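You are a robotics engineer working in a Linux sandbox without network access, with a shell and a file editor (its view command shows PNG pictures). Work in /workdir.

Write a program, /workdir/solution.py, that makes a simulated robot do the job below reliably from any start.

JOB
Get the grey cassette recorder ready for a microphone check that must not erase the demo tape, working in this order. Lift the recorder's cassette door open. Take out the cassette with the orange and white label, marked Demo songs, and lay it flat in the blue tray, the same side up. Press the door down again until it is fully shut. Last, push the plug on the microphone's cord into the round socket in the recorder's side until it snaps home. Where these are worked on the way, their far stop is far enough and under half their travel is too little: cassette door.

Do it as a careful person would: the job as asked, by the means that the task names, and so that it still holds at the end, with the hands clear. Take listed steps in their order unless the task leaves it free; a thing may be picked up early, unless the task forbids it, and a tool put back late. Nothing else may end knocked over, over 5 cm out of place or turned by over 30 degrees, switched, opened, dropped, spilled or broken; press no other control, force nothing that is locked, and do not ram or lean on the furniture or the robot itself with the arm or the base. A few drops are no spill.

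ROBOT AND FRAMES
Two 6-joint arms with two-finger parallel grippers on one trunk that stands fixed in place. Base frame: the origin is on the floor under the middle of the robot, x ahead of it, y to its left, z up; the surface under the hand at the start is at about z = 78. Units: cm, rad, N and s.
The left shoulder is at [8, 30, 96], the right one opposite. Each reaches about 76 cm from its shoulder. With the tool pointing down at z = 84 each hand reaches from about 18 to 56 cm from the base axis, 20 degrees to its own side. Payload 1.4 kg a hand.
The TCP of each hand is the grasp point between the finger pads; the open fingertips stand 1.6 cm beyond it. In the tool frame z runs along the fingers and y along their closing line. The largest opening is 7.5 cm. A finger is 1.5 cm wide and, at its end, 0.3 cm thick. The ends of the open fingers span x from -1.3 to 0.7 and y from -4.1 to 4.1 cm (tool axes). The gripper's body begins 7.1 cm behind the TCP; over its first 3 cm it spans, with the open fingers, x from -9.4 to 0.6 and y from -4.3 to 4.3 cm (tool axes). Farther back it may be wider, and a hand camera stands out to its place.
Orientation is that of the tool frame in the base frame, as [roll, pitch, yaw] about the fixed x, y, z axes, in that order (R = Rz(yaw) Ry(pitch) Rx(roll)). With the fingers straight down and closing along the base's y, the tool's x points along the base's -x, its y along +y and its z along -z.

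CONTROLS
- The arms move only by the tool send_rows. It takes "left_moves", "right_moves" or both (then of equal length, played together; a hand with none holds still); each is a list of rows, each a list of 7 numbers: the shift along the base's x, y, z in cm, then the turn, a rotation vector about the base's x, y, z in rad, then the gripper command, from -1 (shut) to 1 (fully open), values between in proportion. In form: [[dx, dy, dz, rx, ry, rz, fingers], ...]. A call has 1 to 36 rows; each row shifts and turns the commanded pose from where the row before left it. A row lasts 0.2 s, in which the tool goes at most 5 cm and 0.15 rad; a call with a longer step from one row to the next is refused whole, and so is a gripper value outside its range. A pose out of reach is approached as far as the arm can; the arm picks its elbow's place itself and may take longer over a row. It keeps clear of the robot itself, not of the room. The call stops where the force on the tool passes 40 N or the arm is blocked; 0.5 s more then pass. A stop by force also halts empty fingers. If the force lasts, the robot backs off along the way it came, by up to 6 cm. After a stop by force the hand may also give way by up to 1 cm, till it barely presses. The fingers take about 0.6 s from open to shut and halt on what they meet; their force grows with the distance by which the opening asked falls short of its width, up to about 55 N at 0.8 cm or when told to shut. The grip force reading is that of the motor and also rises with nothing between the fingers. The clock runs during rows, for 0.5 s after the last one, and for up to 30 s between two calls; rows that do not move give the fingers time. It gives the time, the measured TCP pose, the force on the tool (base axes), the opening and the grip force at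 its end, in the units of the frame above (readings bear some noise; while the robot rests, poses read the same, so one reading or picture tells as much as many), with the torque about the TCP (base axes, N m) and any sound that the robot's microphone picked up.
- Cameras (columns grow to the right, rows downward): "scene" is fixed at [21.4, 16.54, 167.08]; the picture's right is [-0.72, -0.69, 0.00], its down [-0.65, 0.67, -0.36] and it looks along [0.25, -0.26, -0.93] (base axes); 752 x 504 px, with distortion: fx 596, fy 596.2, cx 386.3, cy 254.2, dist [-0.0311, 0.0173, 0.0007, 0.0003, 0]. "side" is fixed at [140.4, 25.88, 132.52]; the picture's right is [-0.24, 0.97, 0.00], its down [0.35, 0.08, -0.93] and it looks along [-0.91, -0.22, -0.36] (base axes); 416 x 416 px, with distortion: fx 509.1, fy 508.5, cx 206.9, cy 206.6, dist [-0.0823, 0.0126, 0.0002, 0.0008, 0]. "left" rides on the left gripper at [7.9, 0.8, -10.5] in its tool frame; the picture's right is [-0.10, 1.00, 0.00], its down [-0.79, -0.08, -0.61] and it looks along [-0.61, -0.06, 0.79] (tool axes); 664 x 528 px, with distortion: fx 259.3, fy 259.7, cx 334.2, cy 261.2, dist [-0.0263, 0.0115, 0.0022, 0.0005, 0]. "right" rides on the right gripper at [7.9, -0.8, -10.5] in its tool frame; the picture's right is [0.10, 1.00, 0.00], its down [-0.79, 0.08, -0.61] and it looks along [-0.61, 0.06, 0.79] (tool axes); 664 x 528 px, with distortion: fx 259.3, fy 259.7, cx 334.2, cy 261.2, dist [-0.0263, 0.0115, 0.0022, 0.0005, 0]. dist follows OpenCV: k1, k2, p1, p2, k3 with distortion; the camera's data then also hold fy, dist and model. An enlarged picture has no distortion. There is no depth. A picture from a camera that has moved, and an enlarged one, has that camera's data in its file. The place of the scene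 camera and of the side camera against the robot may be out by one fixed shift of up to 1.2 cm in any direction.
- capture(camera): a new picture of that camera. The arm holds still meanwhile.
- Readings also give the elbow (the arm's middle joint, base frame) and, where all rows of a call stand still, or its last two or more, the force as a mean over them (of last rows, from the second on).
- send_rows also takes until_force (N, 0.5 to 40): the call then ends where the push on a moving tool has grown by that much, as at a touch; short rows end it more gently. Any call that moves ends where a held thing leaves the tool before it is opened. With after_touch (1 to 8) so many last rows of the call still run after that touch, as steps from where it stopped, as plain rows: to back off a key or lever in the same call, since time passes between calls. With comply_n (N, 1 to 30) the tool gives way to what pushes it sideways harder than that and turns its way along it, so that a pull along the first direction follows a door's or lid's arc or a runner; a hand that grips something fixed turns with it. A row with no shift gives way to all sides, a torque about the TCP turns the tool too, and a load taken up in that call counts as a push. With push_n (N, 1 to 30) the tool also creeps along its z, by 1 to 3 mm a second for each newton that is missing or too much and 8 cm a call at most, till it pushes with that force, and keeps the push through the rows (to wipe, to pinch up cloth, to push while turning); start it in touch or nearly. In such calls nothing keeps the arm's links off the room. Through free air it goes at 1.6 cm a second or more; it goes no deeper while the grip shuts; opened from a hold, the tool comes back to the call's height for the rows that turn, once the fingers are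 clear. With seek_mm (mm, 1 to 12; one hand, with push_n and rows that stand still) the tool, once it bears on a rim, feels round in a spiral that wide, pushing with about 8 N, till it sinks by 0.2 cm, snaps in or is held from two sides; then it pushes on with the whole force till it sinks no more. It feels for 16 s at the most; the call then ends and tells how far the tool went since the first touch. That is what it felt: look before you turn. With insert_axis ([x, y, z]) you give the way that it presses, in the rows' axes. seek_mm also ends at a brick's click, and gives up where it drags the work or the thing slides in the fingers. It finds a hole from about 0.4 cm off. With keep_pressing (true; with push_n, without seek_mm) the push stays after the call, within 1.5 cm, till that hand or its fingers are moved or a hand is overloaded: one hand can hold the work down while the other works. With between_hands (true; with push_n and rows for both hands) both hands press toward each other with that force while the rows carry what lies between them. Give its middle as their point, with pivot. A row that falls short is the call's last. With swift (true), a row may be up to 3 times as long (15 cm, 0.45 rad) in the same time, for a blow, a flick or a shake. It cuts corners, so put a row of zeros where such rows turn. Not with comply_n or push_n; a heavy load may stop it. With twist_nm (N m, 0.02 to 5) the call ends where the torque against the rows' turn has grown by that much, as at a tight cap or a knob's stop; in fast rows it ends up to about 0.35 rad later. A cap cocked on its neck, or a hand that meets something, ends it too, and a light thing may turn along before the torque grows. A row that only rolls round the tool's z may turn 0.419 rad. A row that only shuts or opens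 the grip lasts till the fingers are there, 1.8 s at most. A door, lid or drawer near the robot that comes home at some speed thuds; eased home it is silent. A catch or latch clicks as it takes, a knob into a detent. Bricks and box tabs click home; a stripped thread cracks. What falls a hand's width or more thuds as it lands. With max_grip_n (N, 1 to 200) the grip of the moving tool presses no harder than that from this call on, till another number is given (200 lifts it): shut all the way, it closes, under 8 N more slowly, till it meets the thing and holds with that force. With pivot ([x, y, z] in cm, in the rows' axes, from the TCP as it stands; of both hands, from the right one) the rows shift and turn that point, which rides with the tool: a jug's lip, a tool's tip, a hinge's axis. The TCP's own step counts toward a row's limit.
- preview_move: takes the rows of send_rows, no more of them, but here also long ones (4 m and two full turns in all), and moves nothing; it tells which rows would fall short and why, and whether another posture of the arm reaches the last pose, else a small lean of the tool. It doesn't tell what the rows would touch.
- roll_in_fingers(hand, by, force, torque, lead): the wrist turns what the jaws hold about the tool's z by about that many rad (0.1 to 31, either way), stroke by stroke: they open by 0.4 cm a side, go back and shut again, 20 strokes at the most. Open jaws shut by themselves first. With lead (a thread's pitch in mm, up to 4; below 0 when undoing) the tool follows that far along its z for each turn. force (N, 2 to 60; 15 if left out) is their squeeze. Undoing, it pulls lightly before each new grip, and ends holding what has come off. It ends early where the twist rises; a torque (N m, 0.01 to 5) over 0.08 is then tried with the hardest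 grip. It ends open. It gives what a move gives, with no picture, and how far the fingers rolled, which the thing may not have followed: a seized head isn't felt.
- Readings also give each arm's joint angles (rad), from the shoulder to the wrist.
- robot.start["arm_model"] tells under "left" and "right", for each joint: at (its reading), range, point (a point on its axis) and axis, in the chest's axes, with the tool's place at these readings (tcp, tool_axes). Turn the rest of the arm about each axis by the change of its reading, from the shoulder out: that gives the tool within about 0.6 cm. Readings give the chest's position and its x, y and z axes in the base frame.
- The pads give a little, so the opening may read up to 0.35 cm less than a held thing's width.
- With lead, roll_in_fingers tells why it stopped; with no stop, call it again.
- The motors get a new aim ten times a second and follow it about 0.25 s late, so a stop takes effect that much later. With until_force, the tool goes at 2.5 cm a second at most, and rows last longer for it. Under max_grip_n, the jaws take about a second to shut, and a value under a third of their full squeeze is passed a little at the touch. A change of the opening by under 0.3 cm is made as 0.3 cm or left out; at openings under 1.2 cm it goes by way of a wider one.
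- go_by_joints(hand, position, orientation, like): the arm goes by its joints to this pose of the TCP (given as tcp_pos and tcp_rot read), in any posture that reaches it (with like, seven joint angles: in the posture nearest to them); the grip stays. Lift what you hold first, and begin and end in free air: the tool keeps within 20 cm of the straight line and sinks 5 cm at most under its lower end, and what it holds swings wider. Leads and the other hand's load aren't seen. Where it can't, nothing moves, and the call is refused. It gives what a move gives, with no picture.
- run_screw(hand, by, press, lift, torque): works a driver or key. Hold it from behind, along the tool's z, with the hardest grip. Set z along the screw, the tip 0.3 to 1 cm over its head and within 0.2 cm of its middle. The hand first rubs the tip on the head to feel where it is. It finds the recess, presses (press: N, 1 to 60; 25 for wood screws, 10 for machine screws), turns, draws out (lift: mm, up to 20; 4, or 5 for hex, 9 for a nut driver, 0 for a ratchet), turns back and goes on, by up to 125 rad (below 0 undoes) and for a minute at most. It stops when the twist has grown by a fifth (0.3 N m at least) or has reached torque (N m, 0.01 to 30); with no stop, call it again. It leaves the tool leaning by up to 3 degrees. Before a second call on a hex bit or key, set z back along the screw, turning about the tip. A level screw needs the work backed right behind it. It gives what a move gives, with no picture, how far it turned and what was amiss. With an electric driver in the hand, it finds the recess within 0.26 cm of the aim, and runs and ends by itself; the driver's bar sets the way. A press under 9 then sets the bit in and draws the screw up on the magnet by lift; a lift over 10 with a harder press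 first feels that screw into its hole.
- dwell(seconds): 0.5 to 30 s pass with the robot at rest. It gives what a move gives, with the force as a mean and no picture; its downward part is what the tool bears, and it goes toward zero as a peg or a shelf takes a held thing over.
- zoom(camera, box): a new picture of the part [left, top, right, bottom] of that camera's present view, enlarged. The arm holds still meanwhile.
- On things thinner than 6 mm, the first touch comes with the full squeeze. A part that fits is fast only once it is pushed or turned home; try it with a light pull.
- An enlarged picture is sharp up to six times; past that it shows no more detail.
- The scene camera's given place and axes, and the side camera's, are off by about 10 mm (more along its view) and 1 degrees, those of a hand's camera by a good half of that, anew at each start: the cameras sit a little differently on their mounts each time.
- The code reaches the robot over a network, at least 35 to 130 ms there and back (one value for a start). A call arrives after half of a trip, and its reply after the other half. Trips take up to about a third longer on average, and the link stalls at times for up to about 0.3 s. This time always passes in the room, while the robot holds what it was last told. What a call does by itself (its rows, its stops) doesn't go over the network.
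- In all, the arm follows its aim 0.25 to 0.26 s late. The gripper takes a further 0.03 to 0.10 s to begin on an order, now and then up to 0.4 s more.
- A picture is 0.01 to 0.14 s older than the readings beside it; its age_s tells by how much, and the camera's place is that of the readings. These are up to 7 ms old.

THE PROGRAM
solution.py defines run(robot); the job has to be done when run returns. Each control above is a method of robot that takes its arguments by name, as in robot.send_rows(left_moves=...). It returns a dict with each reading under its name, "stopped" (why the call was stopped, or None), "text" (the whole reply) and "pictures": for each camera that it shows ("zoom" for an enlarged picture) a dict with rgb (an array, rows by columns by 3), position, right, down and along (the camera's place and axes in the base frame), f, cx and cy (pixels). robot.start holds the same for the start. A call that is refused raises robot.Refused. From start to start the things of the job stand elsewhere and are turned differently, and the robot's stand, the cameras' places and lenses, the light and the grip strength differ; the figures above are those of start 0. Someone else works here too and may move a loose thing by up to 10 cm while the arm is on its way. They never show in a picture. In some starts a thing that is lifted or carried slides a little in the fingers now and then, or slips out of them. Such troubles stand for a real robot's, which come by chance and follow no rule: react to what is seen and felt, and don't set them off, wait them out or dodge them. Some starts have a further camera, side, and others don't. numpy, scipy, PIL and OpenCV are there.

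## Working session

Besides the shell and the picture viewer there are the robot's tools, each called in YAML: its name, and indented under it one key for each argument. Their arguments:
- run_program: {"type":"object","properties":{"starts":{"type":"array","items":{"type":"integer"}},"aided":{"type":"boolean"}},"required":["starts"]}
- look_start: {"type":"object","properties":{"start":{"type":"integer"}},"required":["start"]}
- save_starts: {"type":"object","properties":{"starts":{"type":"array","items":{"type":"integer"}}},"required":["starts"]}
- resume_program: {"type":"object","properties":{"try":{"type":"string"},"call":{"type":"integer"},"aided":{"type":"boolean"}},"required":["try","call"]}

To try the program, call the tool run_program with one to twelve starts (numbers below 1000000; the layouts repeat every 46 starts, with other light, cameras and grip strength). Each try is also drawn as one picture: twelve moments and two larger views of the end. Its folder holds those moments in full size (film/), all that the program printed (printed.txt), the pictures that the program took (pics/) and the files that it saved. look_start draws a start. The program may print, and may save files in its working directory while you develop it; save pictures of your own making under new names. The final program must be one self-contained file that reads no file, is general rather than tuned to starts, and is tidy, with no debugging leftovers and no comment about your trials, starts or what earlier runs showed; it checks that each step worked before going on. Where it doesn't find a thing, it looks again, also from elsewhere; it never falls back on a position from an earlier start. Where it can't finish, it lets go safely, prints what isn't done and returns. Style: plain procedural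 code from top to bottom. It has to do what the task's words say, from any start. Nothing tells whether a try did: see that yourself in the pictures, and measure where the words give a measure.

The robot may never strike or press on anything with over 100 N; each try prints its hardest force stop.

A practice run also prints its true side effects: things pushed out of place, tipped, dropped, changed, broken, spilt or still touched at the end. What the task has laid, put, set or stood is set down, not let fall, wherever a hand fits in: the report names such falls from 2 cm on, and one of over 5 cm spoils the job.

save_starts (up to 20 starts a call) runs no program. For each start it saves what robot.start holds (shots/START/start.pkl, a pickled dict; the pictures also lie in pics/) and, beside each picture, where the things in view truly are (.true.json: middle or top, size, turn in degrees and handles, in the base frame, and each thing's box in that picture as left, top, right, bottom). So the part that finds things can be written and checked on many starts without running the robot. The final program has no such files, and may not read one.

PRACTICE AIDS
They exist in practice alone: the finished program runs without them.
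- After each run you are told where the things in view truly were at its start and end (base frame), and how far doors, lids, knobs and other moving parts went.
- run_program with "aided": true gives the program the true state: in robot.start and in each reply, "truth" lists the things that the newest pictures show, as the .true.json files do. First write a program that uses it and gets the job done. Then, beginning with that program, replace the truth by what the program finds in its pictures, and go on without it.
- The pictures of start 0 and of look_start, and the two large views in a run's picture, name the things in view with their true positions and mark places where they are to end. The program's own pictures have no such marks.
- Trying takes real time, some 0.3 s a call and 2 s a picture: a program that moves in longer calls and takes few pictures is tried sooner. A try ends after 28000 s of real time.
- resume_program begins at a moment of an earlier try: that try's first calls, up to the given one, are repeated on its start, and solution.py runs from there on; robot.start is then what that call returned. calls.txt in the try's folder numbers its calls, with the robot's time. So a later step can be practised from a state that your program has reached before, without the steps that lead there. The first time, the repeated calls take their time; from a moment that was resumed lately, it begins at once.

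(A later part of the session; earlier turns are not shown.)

run_program:
  starts: [22,24,25,28,31,35]

```text
start 22: the program ran to its end; ended at 322 s after 329 calls; force stops 0; side effects: none; picture: runs/050_start22/film.png
truly, at the start (base frame, cm): cassette door middle [59.0, 7.6, 83.8], turned to -0.0 degrees (shut 0.0, open 100.0); cassette tape middle [59.0, 8.0, 84.5], turned 0.0 degrees; blue battery tray middle [50.7, -22.5, 78.7], turned -4.0 degrees; microphone plug middle [42.2, 10.1, 78.6], turned -100.0 degrees; recorder microphone socket middle [51.5, 7.0, 80.4], turned -90.0 degrees; microphone cord middle [40.6, 29.4, 79.0]; usb stick middle [65.6, -32.5, 78.4], turned 90.0 degrees; recorder mains cord middle [65.9, 24.1, 81.5]; usb stick middle [65.6, -36.0, 78.4], turned 90.0 degrees; cassette recorder middle [59.0, 10.0, 80.5], turned 0.0 degrees; microphone middle [53.6, 52.8, 79.9], turned 145.0 degrees; rechargeable battery middle [69.0, -27.0, 78.7], turned -180.0 degrees; tempo weight middle [65.4, 46.7, 92.2], slid to 4.0 (shut 0.0, open 8.5); rechargeable battery middle [69.0, -23.0, 78.7], turned -180.0 degrees; rechargeable battery middle [69.0, -20.0, 78.7], turned -180.0 degrees; metronome pendulum middle [65.3, 49.8, 82.1], turned to 16.8 degrees (shut -36.0, open 36.0)
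truly, at the end (base frame, cm): cassette door middle [59.0, 7.6, 83.8], turned to -0.0 degrees (shut 0.0, open 100.0); cassette tape middle [51.0, -23.1, 78.8], turned -4.0 degrees; blue battery tray middle [50.7, -22.7, 78.7], turned -3.0 degrees; microphone plug middle [49.5, 7.0, 80.4], turned -90.0 degrees; recorder microphone socket middle [51.5, 7.0, 80.4], turned -90.0 degrees; microphone cord middle [46.5, 24.8, 78.7]; microphone middle [57.2, 49.9, 79.9], turned -82.0 degrees; recorder mains cord middle [65.9, 24.1, 81.5]; usb stick middle [65.6, -32.5, 78.4], turned 90.0 degrees; usb stick middle [65.6, -36.0, 78.4], turned 90.0 degrees; cassette recorder middle [59.0, 10.0, 80.5], turned 0.0 degrees; rechargeable battery middle [69.0, -27.0, 78.7], turned -180.0 degrees; metronome winding key middle [71.5, 42.9, 83.0], turned to -0.0 degrees (shut 0.0, open 360.0); rechargeable battery middle [69.0, -23.0, 78.7], turned -180.0 degrees; wooden metronome middle [70.1, 49.9, 88.7], turned -84.0 degrees; rechargeable battery middle [69.0, -20.0, 78.7], turned -180.0 degrees
truly, parts that move: cassette door turns from 0 (shut) to 100 (open) degrees: -0 at the start, -0 to 97.3 on the way, -0 at the end; tempo weight slides from 0 (shut) to 85 (open) mm: 40 at the start, 40 to 40 on the way, 40 at the end; metronome pendulum turns from -36 (shut) to 36 (open) degrees: 16.8 at the start, 16.8 to 16.8 on the way, 16.8 at the end; recorder record button slides from 0 (shut) to 3 (open) mm: -0 at the start, -0 to -0 on the way, -0 at the end; recorder play button slides from 0 (shut) to 3 (open) mm: -0 at the start, -0 to -0 on the way, -0 at the end; recorder rewind button slides from 0 (shut) to 3 (open) mm: -0 at the start, -0 to -0 on the way, -0 at the end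; recorder volume knob turns from 0 (shut) to 270 (open) degrees: 135 at the start, 135 to 135 on the way, 135 at the end; recorder stop button slides from 0 (shut) to 3 (open) mm: -0 at the start, -0 to -0 on the way, -0 at the end

start 24: the program ran to its end; ended at 364 s after 357 calls; force stops 0; side effects: tape volume was changed; picture: runs/050_start24/film.png
truly, at the start (base frame, cm): cassette door middle [59.0, 12.6, 83.8], turned to -0.0 degrees (shut 0.0, open 100.0); cassette tape middle [61.8, 12.8, 84.5], turned -88.0 degrees; blue battery tray middle [53.2, -20.6, 78.7], turned 117.0 degrees; microphone plug middle [42.2, 15.1, 78.6], turned -100.0 degrees; recorder microphone socket middle [51.5, 12.0, 80.4], turned -90.0 degrees; microphone cord middle [40.6, 34.4, 79.0]; cassette recorder middle [59.0, 15.0, 80.5], turned 0.0 degrees; recorder mains cord middle [65.9, 29.1, 81.5]; usb stick middle [65.6, -31.0, 78.4], turned 90.0 degrees; usb stick middle [65.6, -27.5, 78.4], turned 90.0 degrees; recorder record button middle [53.9, 4.4, 83.2], slid to -0.0 (shut 0.0, open 0.3); recorder play button middle [57.3, 4.4, 83.2], slid to -0.0 (shut 0.0, open 0.3); rechargeable battery middle [69.0, -22.0, 78.7], turned -180.0 degrees; rechargeable battery middle [69.0, -18.0, 78.7], turned -180.0 degrees; recorder rewind button middle [60.7, 4.4, 83.2], slid to -0.0 (shut 0.0, open 0.3); tempo weight middle [65.4, 51.7, 92.2], slid to 4.0 (shut 0.0, open 8.5)
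truly, at the end (base frame, cm): cassette door middle [59.0, 12.6, 83.8], turned to -0.0 degrees (shut 0.0, open 100.0); cassette tape middle [53.2, -20.5, 78.8], turned -62.0 degrees; blue battery tray middle [53.2, -20.6, 78.7], turned 117.0 degrees; microphone plug middle [49.5, 12.0, 80.4], turned -90.0 degrees; recorder microphone socket middle [51.5, 12.0, 80.4], turned -90.0 degrees; microphone cord middle [46.4, 29.8, 78.6]; usb stick middle [65.6, -31.0, 78.4], turned 90.0 degrees; cassette recorder middle [59.0, 15.0, 80.5], turned 0.0 degrees; usb stick middle [65.6, -27.5, 78.4], turned 90.0 degrees; recorder mains cord middle [65.9, 29.1, 81.5]; microphone middle [57.2, 54.9, 79.9], turned -75.0 degrees; tempo weight middle [65.4, 51.7, 92.2], slid to 4.0 (shut 0.0, open 8.5); recorder record button middle [53.9, 4.4, 83.2], slid to -0.0 (shut 0.0, open 0.3); metronome catch middle [63.4, 53.4, 81.5], slid to 1.59 (shut 0.0, open 1.6); rechargeable battery middle [69.0, -22.0, 78.7], turned -180.0 degrees; recorder play button middle [57.3, 4.4, 83.2], slid to -0.0 (shut 0.0, open 0.3)
truly, parts that move: cassette door turns from 0 (shut) to 100 (open) degrees: -0 at the start, -0 to 98.4 on the way, -0 at the end; recorder record button slides from 0 (shut) to 3 (open) mm: -0 at the start, -0 to -0 on the way, -0 at the end; recorder play button slides from 0 (shut) to 3 (open) mm: -0 at the start, -0 to -0 on the way, -0 at the end; recorder rewind button slides from 0 (shut) to 3 (open) mm: -0 at the start, -0 to -0 on the way, -0 at the end; tempo weight slides from 0 (shut) to 85 (open) mm: 40 at the start, 40 to 40 on the way, 40 at the end; recorder volume knob turns from 0 (shut) to 270 (open) degrees: 135 at the start, 135 to 148.9 on the way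, 148.4 at the end; recorder stop button slides from 0 (shut) to 3 (open) mm: -0 at the start, -0 to -0 on the way, -0 at the end; metronome catch slides from 0 (shut) to 16 (open) mm: 15.9 at the start, 15.9 to 15.9 on the way, 15.9 at the end

start 25: the program ran to its end; ended at 536 s after 561 calls; force stops 1, the hardest at 40 N; side effects: none; picture: runs/050_start25/film.png
truly, at the start (base frame, cm): cassette door middle [59.0, 7.6, 83.8], turned to -0.0 degrees (shut 0.0, open 100.0); cassette tape middle [58.9, 6.9, 84.5], turned 169.0 degrees; blue battery tray middle [62.7, -9.7, 78.7], turned 165.0 degrees; microphone plug middle [42.2, 10.1, 78.6], turned -100.0 degrees; recorder microphone socket middle [51.5, 7.0, 80.4], turned -90.0 degrees; microphone cord middle [40.6, 29.4, 79.0]; recorder mains cord middle [65.9, 24.1, 81.5]; usb stick middle [65.6, -32.5, 78.4], turned 90.0 degrees; usb stick middle [65.6, -36.0, 78.4], turned 90.0 degrees; cassette recorder middle [59.0, 10.0, 80.5], turned 0.0 degrees; microphone middle [53.6, 52.8, 79.9], turned 145.0 degrees; metronome catch middle [63.4, 48.4, 81.5], slid to 1.59 (shut 0.0, open 1.6); tempo weight middle [65.4, 46.7, 92.2], slid to 4.0 (shut 0.0, open 8.5); rechargeable battery middle [69.0, -27.0, 78.7], turned -180.0 degrees; rechargeable battery middle [69.0, -23.0, 78.7], turned -180.0 degrees; rechargeable battery middle [69.0, -20.0, 78.7], turned -180.0 degrees
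truly, at the end (base frame, cm): cassette door middle [60.9, 7.8, 83.8], turned to -0.0 degrees (shut 0.0, open 100.0); cassette tape middle [63.1, -10.1, 78.8], turned 165.0 degrees; blue battery tray middle [62.5, -9.9, 78.7], turned 165.0 degrees; microphone plug middle [51.4, 6.6, 80.4], turned -86.0 degrees; recorder microphone socket middle [53.4, 6.7, 80.4], turned -86.0 degrees; microphone cord middle [47.6, 24.5, 78.7]; microphone middle [57.0, 50.1, 79.9], turned -134.0 degrees; tempo weight middle [65.4, 46.8, 92.2], slid to 4.0 (shut 0.0, open 8.5); usb stick middle [65.6, -36.0, 78.4], turned 90.0 degrees; usb stick middle [65.6, -32.5, 78.4], turned 90.0 degrees; metronome catch middle [63.4, 48.4, 81.5], slid to 1.59 (shut 0.0, open 1.6); recorder mains cord middle [66.3, 24.4, 81.5]; metronome pendulum middle [65.3, 49.8, 82.1], turned to 16.8 degrees (shut -36.0, open 36.0); cassette recorder middle [60.7, 10.2, 80.5], turned 4.0 degrees; rechargeable battery middle [69.0, -27.0, 78.7], turned -180.0 degrees; rechargeable battery middle [69.0, -23.0, 78.7], turned -180.0 degrees
truly, parts that move: cassette door turns from 0 (shut) to 100 (open) degrees: -0 at the start, -0 to 97.9 on the way, -0 at the end; metronome catch slides from 0 (shut) to 16 (open) mm: 15.9 at the start, 15.9 to 15.9 on the way, 15.9 at the end; tempo weight slides from 0 (shut) to 85 (open) mm: 40 at the start, 40 to 40 on the way, 40 at the end; recorder record button slides from 0 (shut) to 3 (open) mm: -0 at the start, -0 to -0 on the way, -0 at the end; recorder play button slides from 0 (shut) to 3 (open) mm: -0 at the start, -0 to -0 on the way, -0 at the end; recorder rewind button slides from 0 (shut) to 3 (open) mm: -0 at the start, -0 to -0 on the way, -0 at the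 end; recorder volume knob turns from 0 (shut) to 270 (open) degrees: 135 at the start, 135 to 135 on the way, 135 at the end; recorder stop button slides from 0 (shut) to 3 (open) mm: -0 at the start, -0 to -0 on the way, -0 at the end

start 28: the program ran to its end; ended at 311 s after 323 calls; force stops 0; side effects: none; picture: runs/050_start28/film.png
truly, at the start (base frame, cm): cassette door middle [59.0, 7.6, 83.8], turned to -0.0 degrees (shut 0.0, open 100.0); cassette tape middle [59.9, 6.9, 84.5], turned 115.0 degrees; blue battery tray middle [69.4, -8.5, 78.7], turned -2.0 degrees; microphone plug middle [42.2, 10.1, 78.6], turned -100.0 degrees; recorder microphone socket middle [51.5, 7.0, 80.4], turned -90.0 degrees; microphone cord middle [40.6, 29.4, 79.0]; recorder mains cord middle [65.9, 24.1, 81.5]; usb stick middle [65.6, -32.5, 78.4], turned 90.0 degrees; usb stick middle [65.6, -36.0, 78.4], turned 90.0 degrees; cassette recorder middle [59.0, 10.0, 80.5], turned 0.0 degrees; microphone middle [53.6, 52.8, 79.9], turned 145.0 degrees; tempo weight middle [65.4, 46.7, 92.2], slid to 4.0 (shut 0.0, open 8.5); rechargeable battery middle [69.0, -27.0, 78.7], turned -180.0 degrees; rechargeable battery middle [69.0, -23.0, 78.7], turned -180.0 degrees; rechargeable battery middle [69.0, -20.0, 78.7], turned -180.0 degrees; metronome pendulum middle [65.3, 49.8, 82.1], turned to 16.8 degrees (shut -36.0, open 36.0)
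truly, at the end (base frame, cm): cassette door middle [59.0, 7.6, 83.8], turned to -0.0 degrees (shut 0.0, open 100.0); cassette tape middle [69.5, -8.8, 78.8], turned 177.0 degrees; blue battery tray middle [68.9, -8.8, 78.7], turned -2.0 degrees; microphone plug middle [49.5, 7.0, 80.4], turned -90.0 degrees; recorder microphone socket middle [51.5, 7.0, 80.4], turned -90.0 degrees; microphone cord middle [46.5, 24.9, 78.7]; microphone middle [57.2, 50.0, 79.9], turned -87.0 degrees; tempo weight middle [65.4, 46.8, 92.2], slid to 4.0 (shut 0.0, open 8.5); metronome catch middle [63.4, 48.4, 81.5], slid to 1.59 (shut 0.0, open 1.6); usb stick middle [65.6, -32.5, 78.4], turned 90.0 degrees; usb stick middle [65.6, -36.0, 78.4], turned 90.0 degrees; recorder mains cord middle [66.0, 24.2, 81.5]; metronome pendulum middle [65.3, 49.8, 82.1], turned to 16.8 degrees (shut -36.0, open 36.0); cassette recorder middle [59.0, 10.0, 80.5], turned 0.0 degrees; rechargeable battery middle [69.0, -27.0, 78.7], turned -180.0 degrees; rechargeable battery middle [69.0, -23.0, 78.7], turned -180.0 degrees
truly, parts that move: cassette door turns from 0 (shut) to 100 (open) degrees: -0 at the start, -0 to 99.1 on the way, -0 at the end; tempo weight slides from 0 (shut) to 85 (open) mm: 40 at the start, 40 to 40 on the way, 40 at the end; metronome pendulum turns from -36 (shut) to 36 (open) degrees: 16.8 at the start, 16.8 to 16.8 on the way, 16.8 at the end; recorder record button slides from 0 (shut) to 3 (open) mm: -0 at the start, -0 to -0 on the way, -0 at the end; recorder play button slides from 0 (shut) to 3 (open) mm: -0 at the start, -0 to -0 on the way, -0 at the end; recorder rewind button slides from 0 (shut) to 3 (open) mm: -0 at the start, -0 to -0 on the way, -0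 at the end; recorder volume knob turns from 0 (shut) to 270 (open) degrees: 135 at the start, 135 to 135 on the way, 135 at the end; recorder stop button slides from 0 (shut) to 3 (open) mm: -0 at the start, -0 to -0 on the way, -0 at the end

start 31: the program ran to its end; ended at 566 s after 549 calls; force stops 1, the hardest at 40 N; side effects: none; picture: runs/050_start31/film.png
truly, at the start (base frame, cm): cassette door middle [54.0, 7.6, 83.8], turned to -0.0 degrees (shut 0.0, open 100.0); cassette tape middle [51.7, 8.2, 84.5], turned -97.0 degrees; blue battery tray middle [49.6, -26.8, 78.7], turned -174.0 degrees; microphone plug middle [37.2, 10.1, 78.6], turned -100.0 degrees; recorder microphone socket middle [46.5, 7.0, 80.4], turned -90.0 degrees; microphone cord middle [35.6, 29.4, 79.0]; recorder mains cord middle [60.9, 24.1, 81.5]; usb stick middle [60.6, -32.5, 78.4], turned 90.0 degrees; usb stick middle [60.6, -36.0, 78.4], turned 90.0 degrees; cassette recorder middle [54.0, 10.0, 80.5], turned 0.0 degrees; rechargeable battery middle [64.0, -27.0, 78.7], turned -180.0 degrees; tempo weight middle [60.4, 46.7, 92.2], slid to 4.0 (shut 0.0, open 8.5); rechargeable battery middle [64.0, -23.0, 78.7], turned -180.0 degrees; metronome catch middle [58.4, 48.4, 81.5], slid to 1.59 (shut 0.0, open 1.6); microphone middle [48.6, 52.8, 79.9], turned 145.0 degrees; rechargeable battery middle [64.0, -20.0, 78.7], turned -180.0 degrees
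truly, at the end (base frame, cm): cassette door middle [54.5, 7.5, 83.8], turned to -0.0 degrees (shut 0.0, open 100.0); cassette tape middle [50.0, -27.3, 78.8], turned 7.0 degrees; blue battery tray middle [49.5, -27.3, 78.7], turned -173.0 degrees; microphone plug middle [45.0, 6.9, 80.4], turned -89.0 degrees; recorder microphone socket middle [47.0, 6.9, 80.4], turned -89.0 degrees; microphone cord middle [41.7, 24.7, 78.6]; microphone middle [52.2, 49.9, 79.9], turned -85.0 degrees; usb stick middle [60.6, -36.0, 78.4], turned 90.0 degrees; usb stick middle [60.6, -32.5, 78.4], turned 90.0 degrees; recorder mains cord middle [61.1, 24.2, 81.5]; rechargeable battery middle [64.0, -27.0, 78.7], turned -180.0 degrees; cassette recorder middle [54.4, 9.9, 80.5], turned 1.0 degrees; rechargeable battery middle [64.0, -23.0, 78.7], turned -180.0 degrees; metronome winding key middle [66.5, 42.9, 83.0], turned to -0.0 degrees (shut 0.0, open 360.0); rechargeable battery middle [64.0, -20.0, 78.7], turned -180.0 degrees; wooden metronome middle [65.1, 49.9, 88.7], turned -84.0 degrees
truly, parts that move: cassette door turns from 0 (shut) to 100 (open) degrees: -0 at the start, -0 to 100 on the way, -0 at the end; tempo weight slides from 0 (shut) to 85 (open) mm: 40 at the start, 40 to 40 on the way, 40 at the end; metronome catch slides from 0 (shut) to 16 (open) mm: 15.9 at the start, 15.9 to 15.9 on the way, 15.9 at the end; recorder record button slides from 0 (shut) to 3 (open) mm: -0 at the start, -0 to -0 on the way, -0 at the end; recorder play button slides from 0 (shut) to 3 (open) mm: -0 at the start, -0 to -0 on the way, -0 at the end; recorder rewind button slides from 0 (shut) to 3 (open) mm: -0 at the start, -0 to -0 on the way, -0 at the end; recorder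 volume knob turns from 0 (shut) to 270 (open) degrees: 135 at the start, 135 to 135 on the way, 135 at the end; recorder stop button slides from 0 (shut) to 3 (open) mm: -0 at the start, -0 to -0 on the way, -0 at the end

start 35: the program ran to its end; ended at 281 s after 245 calls; force stops 0; side effects: none; picture: runs/050_start35/film.png
truly, at the start (base frame, cm): cassette door middle [64.0, 7.6, 83.8], turned to -0.0 degrees (shut 0.0, open 100.0); cassette tape middle [62.1, 7.7, 84.5], turned 97.0 degrees; blue battery tray middle [52.7, -15.5, 78.7], turned 31.0 degrees; microphone plug middle [47.2, 10.1, 78.6], turned -100.0 degrees; recorder microphone socket middle [56.5, 7.0, 80.4], turned -90.0 degrees; microphone cord middle [45.6, 29.4, 79.0]; cassette recorder middle [64.0, 10.0, 80.5], turned 0.0 degrees; recorder mains cord middle [70.9, 24.1, 81.5]; usb stick middle [70.6, -32.5, 78.4], turned 90.0 degrees; microphone middle [58.6, 52.8, 79.9], turned 145.0 degrees; usb stick middle [70.6, -36.0, 78.4], turned 90.0 degrees; tempo weight middle [70.4, 46.7, 92.2], slid to 4.0 (shut 0.0, open 8.5); recorder record button middle [58.9, -0.6, 83.2], slid to -0.0 (shut 0.0, open 0.3); rechargeable battery middle [74.0, -27.0, 78.7], turned -180.0 degrees; rechargeable battery middle [74.0, -23.0, 78.7], turned -180.0 degrees; metronome pendulum middle [70.3, 49.8, 82.1], turned to 16.8 degrees (shut -36.0, open 36.0)
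truly, at the end (base frame, cm): cassette door middle [64.0, 13.4, 88.3], turned to 99.2 degrees (shut 0.0, open 100.0); cassette tape middle [44.4, -13.4, 79.3], turned -149.0 degrees; blue battery tray middle [52.7, -15.5, 78.7], turned 31.0 degrees; microphone plug middle [47.2, 10.1, 78.6], turned -100.0 degrees; recorder microphone socket middle [56.5, 7.0, 80.4], turned -90.0 degrees; microphone cord middle [45.6, 29.4, 79.0]; microphone middle [58.6, 52.8, 79.9], turned 145.0 degrees; tempo weight middle [70.4, 46.7, 92.2], slid to 4.0 (shut 0.0, open 8.5); usb stick middle [70.6, -36.0, 78.4], turned 90.0 degrees; metronome catch middle [68.4, 48.4, 81.5], slid to 1.59 (shut 0.0, open 1.6); usb stick middle [70.6, -32.5, 78.4], turned 90.0 degrees; recorder mains cord middle [70.9, 24.1, 81.5]; cassette recorder middle [64.0, 10.0, 80.5], turned 0.0 degrees; metronome pendulum middle [70.3, 49.8, 82.1], turned to 16.8 degrees (shut -36.0, open 36.0); recorder record button middle [58.9, -0.6, 83.2], slid to -0.0 (shut 0.0, open 0.3); rechargeable battery middle [74.0, -27.0, 78.7], turned -180.0 degrees
truly, parts that move: cassette door turns from 0 (shut) to 100 (open) degrees: -0 at the start, -0 to 99.2 on the way, 99.2 at the end; tempo weight slides from 0 (shut) to 85 (open) mm: 40 at the start, 40 to 40 on the way, 40 at the end; recorder record button slides from 0 (shut) to 3 (open) mm: -0 at the start, -0 to -0 on the way, -0 at the end; metronome pendulum turns from -36 (shut) to 36 (open) degrees: 16.8 at the start, 16.8 to 16.8 on the way, 16.8 at the end; recorder play button slides from 0 (shut) to 3 (open) mm: -0 at the start, -0 to -0 on the way, -0 at the end; recorder rewind button slides from 0 (shut) to 3 (open) mm: -0 at the start, -0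 to -0 on the way, -0 at the end; recorder volume knob turns from 0 (shut) to 270 (open) degrees: 135 at the start, 135 to 135 on the way, 135 at the end; recorder stop button slides from 0 (shut) to 3 (open) mm: -0 at the start, -0 to -0 on the way, -0 at the end
Stopped: 8 attempts failed. Not done: lay the cassette in the tray, shut the door, plug the microphone in.
```

```bash
cd /workdir && python3 sm.py 050
```

```text
050_start22 |3:find |6:clear left30 16:SLID[-0.1  -0.02 -0.17] [ 0.   3.5 -0.1] |22:open door97 |40:lay right15 tray[ 0.2 -0.3  0.2] |59:shut 61:click door0 |67:plug press9N seat[ 2.78 -0.06 -0.01]-0.2 81:snap[-17   8  15] 
050_start24 |3:find |6:clear NoneNone |18:clear left35 |32:open door99 |50:lay right30 tray[-0.1  0.1  0.1] |69:shut 71:click door0 |77:plug press5N seat[ 2.84  0.01 -0.08]-0.3 91:snap[-21   6  13] 
050_start25 |3:find |6:clear left30 |20:open door99 |38:lay right35 tray[ 0.5 -0.   0.1] |57:shut 59:click door0 |65:plug press6N seat[ 2.8   0.03 -0.1 ]-0.3 79:stopped in row 1 (left hand): the force on the tool passed i seat[ 2.79 -0.04 -0.01]-0.3 seat[ 3.03  0.05 -0.18]-0.3 |98:plug press6N seat[ 2.94  0.25 -0.06]-0.3 112:snap[-16   7  13] 
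050_start28 |3:find |6:clear left40 |20:open door100 |38:lay right45 tray[0.9 0.  0.1] |57:shut 59:click door0 |65:plug press6N seat[ 2.73 -0.01  0.  ]-0.2 79:snap[-22   8  15] 
050_start31 |3:find |6:clear left15 9:MISSl4.1 15:stopped in row 4 (left hand): the held thing left the tool;  16:LOST |18:clear left15 |32:open door101 |50:lay right15 59:stopped in row 2 (right hand): the held thing left the tool; 60:LOST |62:lay right15 tray[ 0.5 -0.1  0.1] |81:shut 83:click door0 |89:plug press6N seat[ 3.03  0.03 -0.25]-1.3 seat[ 3.01 -0.32 -0.29]-1.2 seat[ 2.88  0.29 -0.07]-0.4 107:stopped in row 1 (left hand): the force on the tool passed i |114:plug press6N 127:snap[-18  12  19] seat[ 2.85  0.09 -0.13]-0.4 
050_start35 |3:find |6:clear left60 |20:open door101 |38:lay right25 47:stopped in row 7 (right hand): the held thing left the tool; 48:LOST |50:lay right15 |57:lay right15 |64:lay right15 |71:lay right15 |78:lay right15 |86:lay right15 |92:lay right15 Stopped: 8 attempts failed. Not done: lay the cassette in the tray, shut the door, plug the microphone in.
```

```bash
cd /workdir && python3 lg.py 050_start35 38:72 -f | cut -c1-230
```

```text
38 t150.7 STEP lay the cassette in the tray   l:6.92[-1.0, -0.1, -0.4] r:0.27[-1.2, 1.1, -0.9] 
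39 t150.7 tray scene [ 53.94 -14.69  77.7 ] y30.3 0.87 l:6.92[-1.0, -0.1, -0.4] r:0.27[-1.2, 1.1, -0.9] 
40 t150.7 in tray  [ 7.27 17.56 -0.64] [ -0.    3.  146.9] l:6.92[-1.0, -0.1, -0.4] r:0.27[-1.2, 1.1, -0.9] 
41 t150.7 plan  right 25.00 l:6.92[-1.0, -0.1, -0.4] r:0.27[-1.2, 1.1, -0.9] 
42 t156.4 look right [65.56 10.61 77.23] y-1.0 0.73 [-0.19 -0.15  0.64] [ 0.5 -0.1  0.6] l:6.92[-0.4, -0.7, -0.3] r:7.49[-3.2, -2.7, 0.3] 
43 t156.4 cassette right [51.42  4.22 78.4 ] y177.0 0.71 l:6.92[-0.4, -0.7, -0.3] r:7.49[-3.2, -2.7, 0.3] 
44 t160.1 cassette near right [51.39  4.24 78.46] y177.0 0.73 [ 0.03 -0.01 -0.06] [ 0.1 -0.4 -0.1] l:6.92[-0.6, -0.2, 0.7] r:7.49[-8.5, -7.5, -0.1] 
45 t167.5 creep  [ 0.   -0.01  0.02] [-0.   0.2 -0. ] [ 0.04 -0.26 -0.9 ] [-0.8  0.8 -0.2] glide/pick_cassette l:6.92[-0.7, -0.2, -0.3] r:7.49[-3.3, -2.3, 2.0] 
46 t169.7 gripped   l:6.92[-0.9, -0.8, 0.0] r:6.31[-1.9, -1.4, 2.2] 
47 t175.5 TEXT  stopped in row 7 (right hand): the held thing left the tool; the commanded pose is now the measured one ['stopped in row 7 (right hand)'] l:6.92[-0.7, 0.0, -0.1] r:4.71[0.4, -0.2, -1.4] stopped in row 7 (right hand
48 t175.5 LOST   l:6.92[-0.7, 0.0, -0.1] r:4.71[0.4, -0.2, -1.4] stopped in row 7 (right hand): the held thing left the tool; the commanded pose is now the measured one
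49 t178.7 recorder scene [65.34 10.78 77.97] y-0.3 0.67 l:6.92[-0.7, 0.7, 0.2] r:0.00[1.6, 0.2, 0.2] 
50 t178.7 STEP lay the cassette in the tray   l:6.92[-0.7, 0.7, 0.2] r:0.00[1.6, 0.2, 0.2] 
51 t178.7 cassette scene [ 45.51 -12.39  79.5 ] y-149.9 0.69 l:6.92[-0.7, 0.7, 0.2] r:0.00[1.6, 0.2, 0.2] 
52 t178.7 in tray  [-6.1   6.3   0.93] [  1.5   9.7 179.6] l:6.92[-0.7, 0.7, 0.2] r:0.00[1.6, 0.2, 0.2] 
53 t178.7 plan  right 15.00 l:6.92[-0.7, 0.7, 0.2] r:0.00[1.6, 0.2, 0.2] 
54 t187.7 look right [65.22 10.15 77.8 ] y-0.1 0.54 [ 0.03  0.59 -0.05] [ 0.6 -0.  -0.2] l:6.92[0.4, -0.6, 0.7] r:7.49[2.7, 0.4, 1.4] 
55 t187.7 cassette right [ 46.32 -11.93  78.56] y-149.7 0.47 l:6.92[0.4, -0.6, 0.7] r:7.49[2.7, 0.4, 1.4] 
56 t193.4 recorder scene [65.35 10.79 77.99] y-0.3 0.67 l:6.92[-0.3, -0.3, 0.3] r:7.49[-3.6, 0.9, -1.5] 
57 t193.4 STEP lay the cassette in the tray   l:6.92[-0.3, -0.3, 0.3] r:7.49[-3.6, 0.9, -1.5] 
58 t193.4 cassette scene [ 45.51 -12.39  79.52] y-149.8 0.70 l:6.92[-0.3, -0.3, 0.3] r:7.49[-3.6, 0.9, -1.5] 
59 t193.4 in tray  [-6.1   6.3   0.96] [  0.8  10.  179.7] l:6.92[-0.3, -0.3, 0.3] r:7.49[-3.6, 0.9, -1.5] 
60 t193.4 plan  right 15.00 l:6.92[-0.3, -0.3, 0.3] r:7.49[-3.6, 0.9, -1.5] 
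61 t202.0 look right [65.31 10.5  78.06] y-0.3 0.53 [ 0.02  0.27 -0.11] [ 0.1 -0.1 -0. ] l:6.92[0.4, -0.3, 0.1] r:7.49[2.2, 0.7, 1.8] 
62 t202.0 cassette right [ 46.49 -11.72  78.41] y-149.9 0.48 l:6.92[0.4, -0.3, 0.1] r:7.49[2.2, 0.7, 1.8] 
63 t207.6 recorder scene [65.35 10.79 78.  ] y-0.3 0.67 l:6.92[0.2, -1.0, -1.7] r:7.49[0.7, -1.3, 0.7] 
64 t207.6 STEP lay the cassette in the tray   l:6.92[0.2, -1.0, -1.7] r:7.49[0.7, -1.3, 0.7] 
65 t207.6 cassette scene [ 45.5  -12.38  79.54] y-149.8 0.68 l:6.92[0.2, -1.0, -1.7] r:7.49[0.7, -1.3, 0.7] 
66 t207.6 in tray  [-6.1   6.31  0.97] [  1.3   9.  179.7] l:6.92[0.2, -1.0, -1.7] r:7.49[0.7, -1.3, 0.7] 
67 t207.6 plan  right 15.00 l:6.92[0.2, -1.0, -1.7] r:7.49[0.7, -1.3, 0.7] 
68 t216.0 look right [65.09 10.88 78.04] y0.1 0.55 [ 0.07  0.07 -0.06] [-0.  -0.1 -0.4] l:6.92[0.5, -0.4, 0.5] r:7.49[0.7, -0.8, 2.8] 
69 t216.0 cassette right [ 46.71 -11.42  78.14] y-150.1 0.43 l:6.92[0.5, -0.4, 0.5] r:7.49[0.7, -0.8, 2.8] 
70 t221.8 recorder scene [65.35 10.79 78.  ] y-0.3 0.67 l:6.92[0.2, 0.5, 0.4] r:7.49[0.2, 0.2, -0.5] 
71 t221.8 STEP lay the cassette in the tray   l:6.92[0.2, 0.5, 0.4] r:7.49[0.2, 0.2, -0.5] 
```

```bash
cd /workdir && python3 lg.py 050_start35 51 55 54 62
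```

```text
(no output)
```

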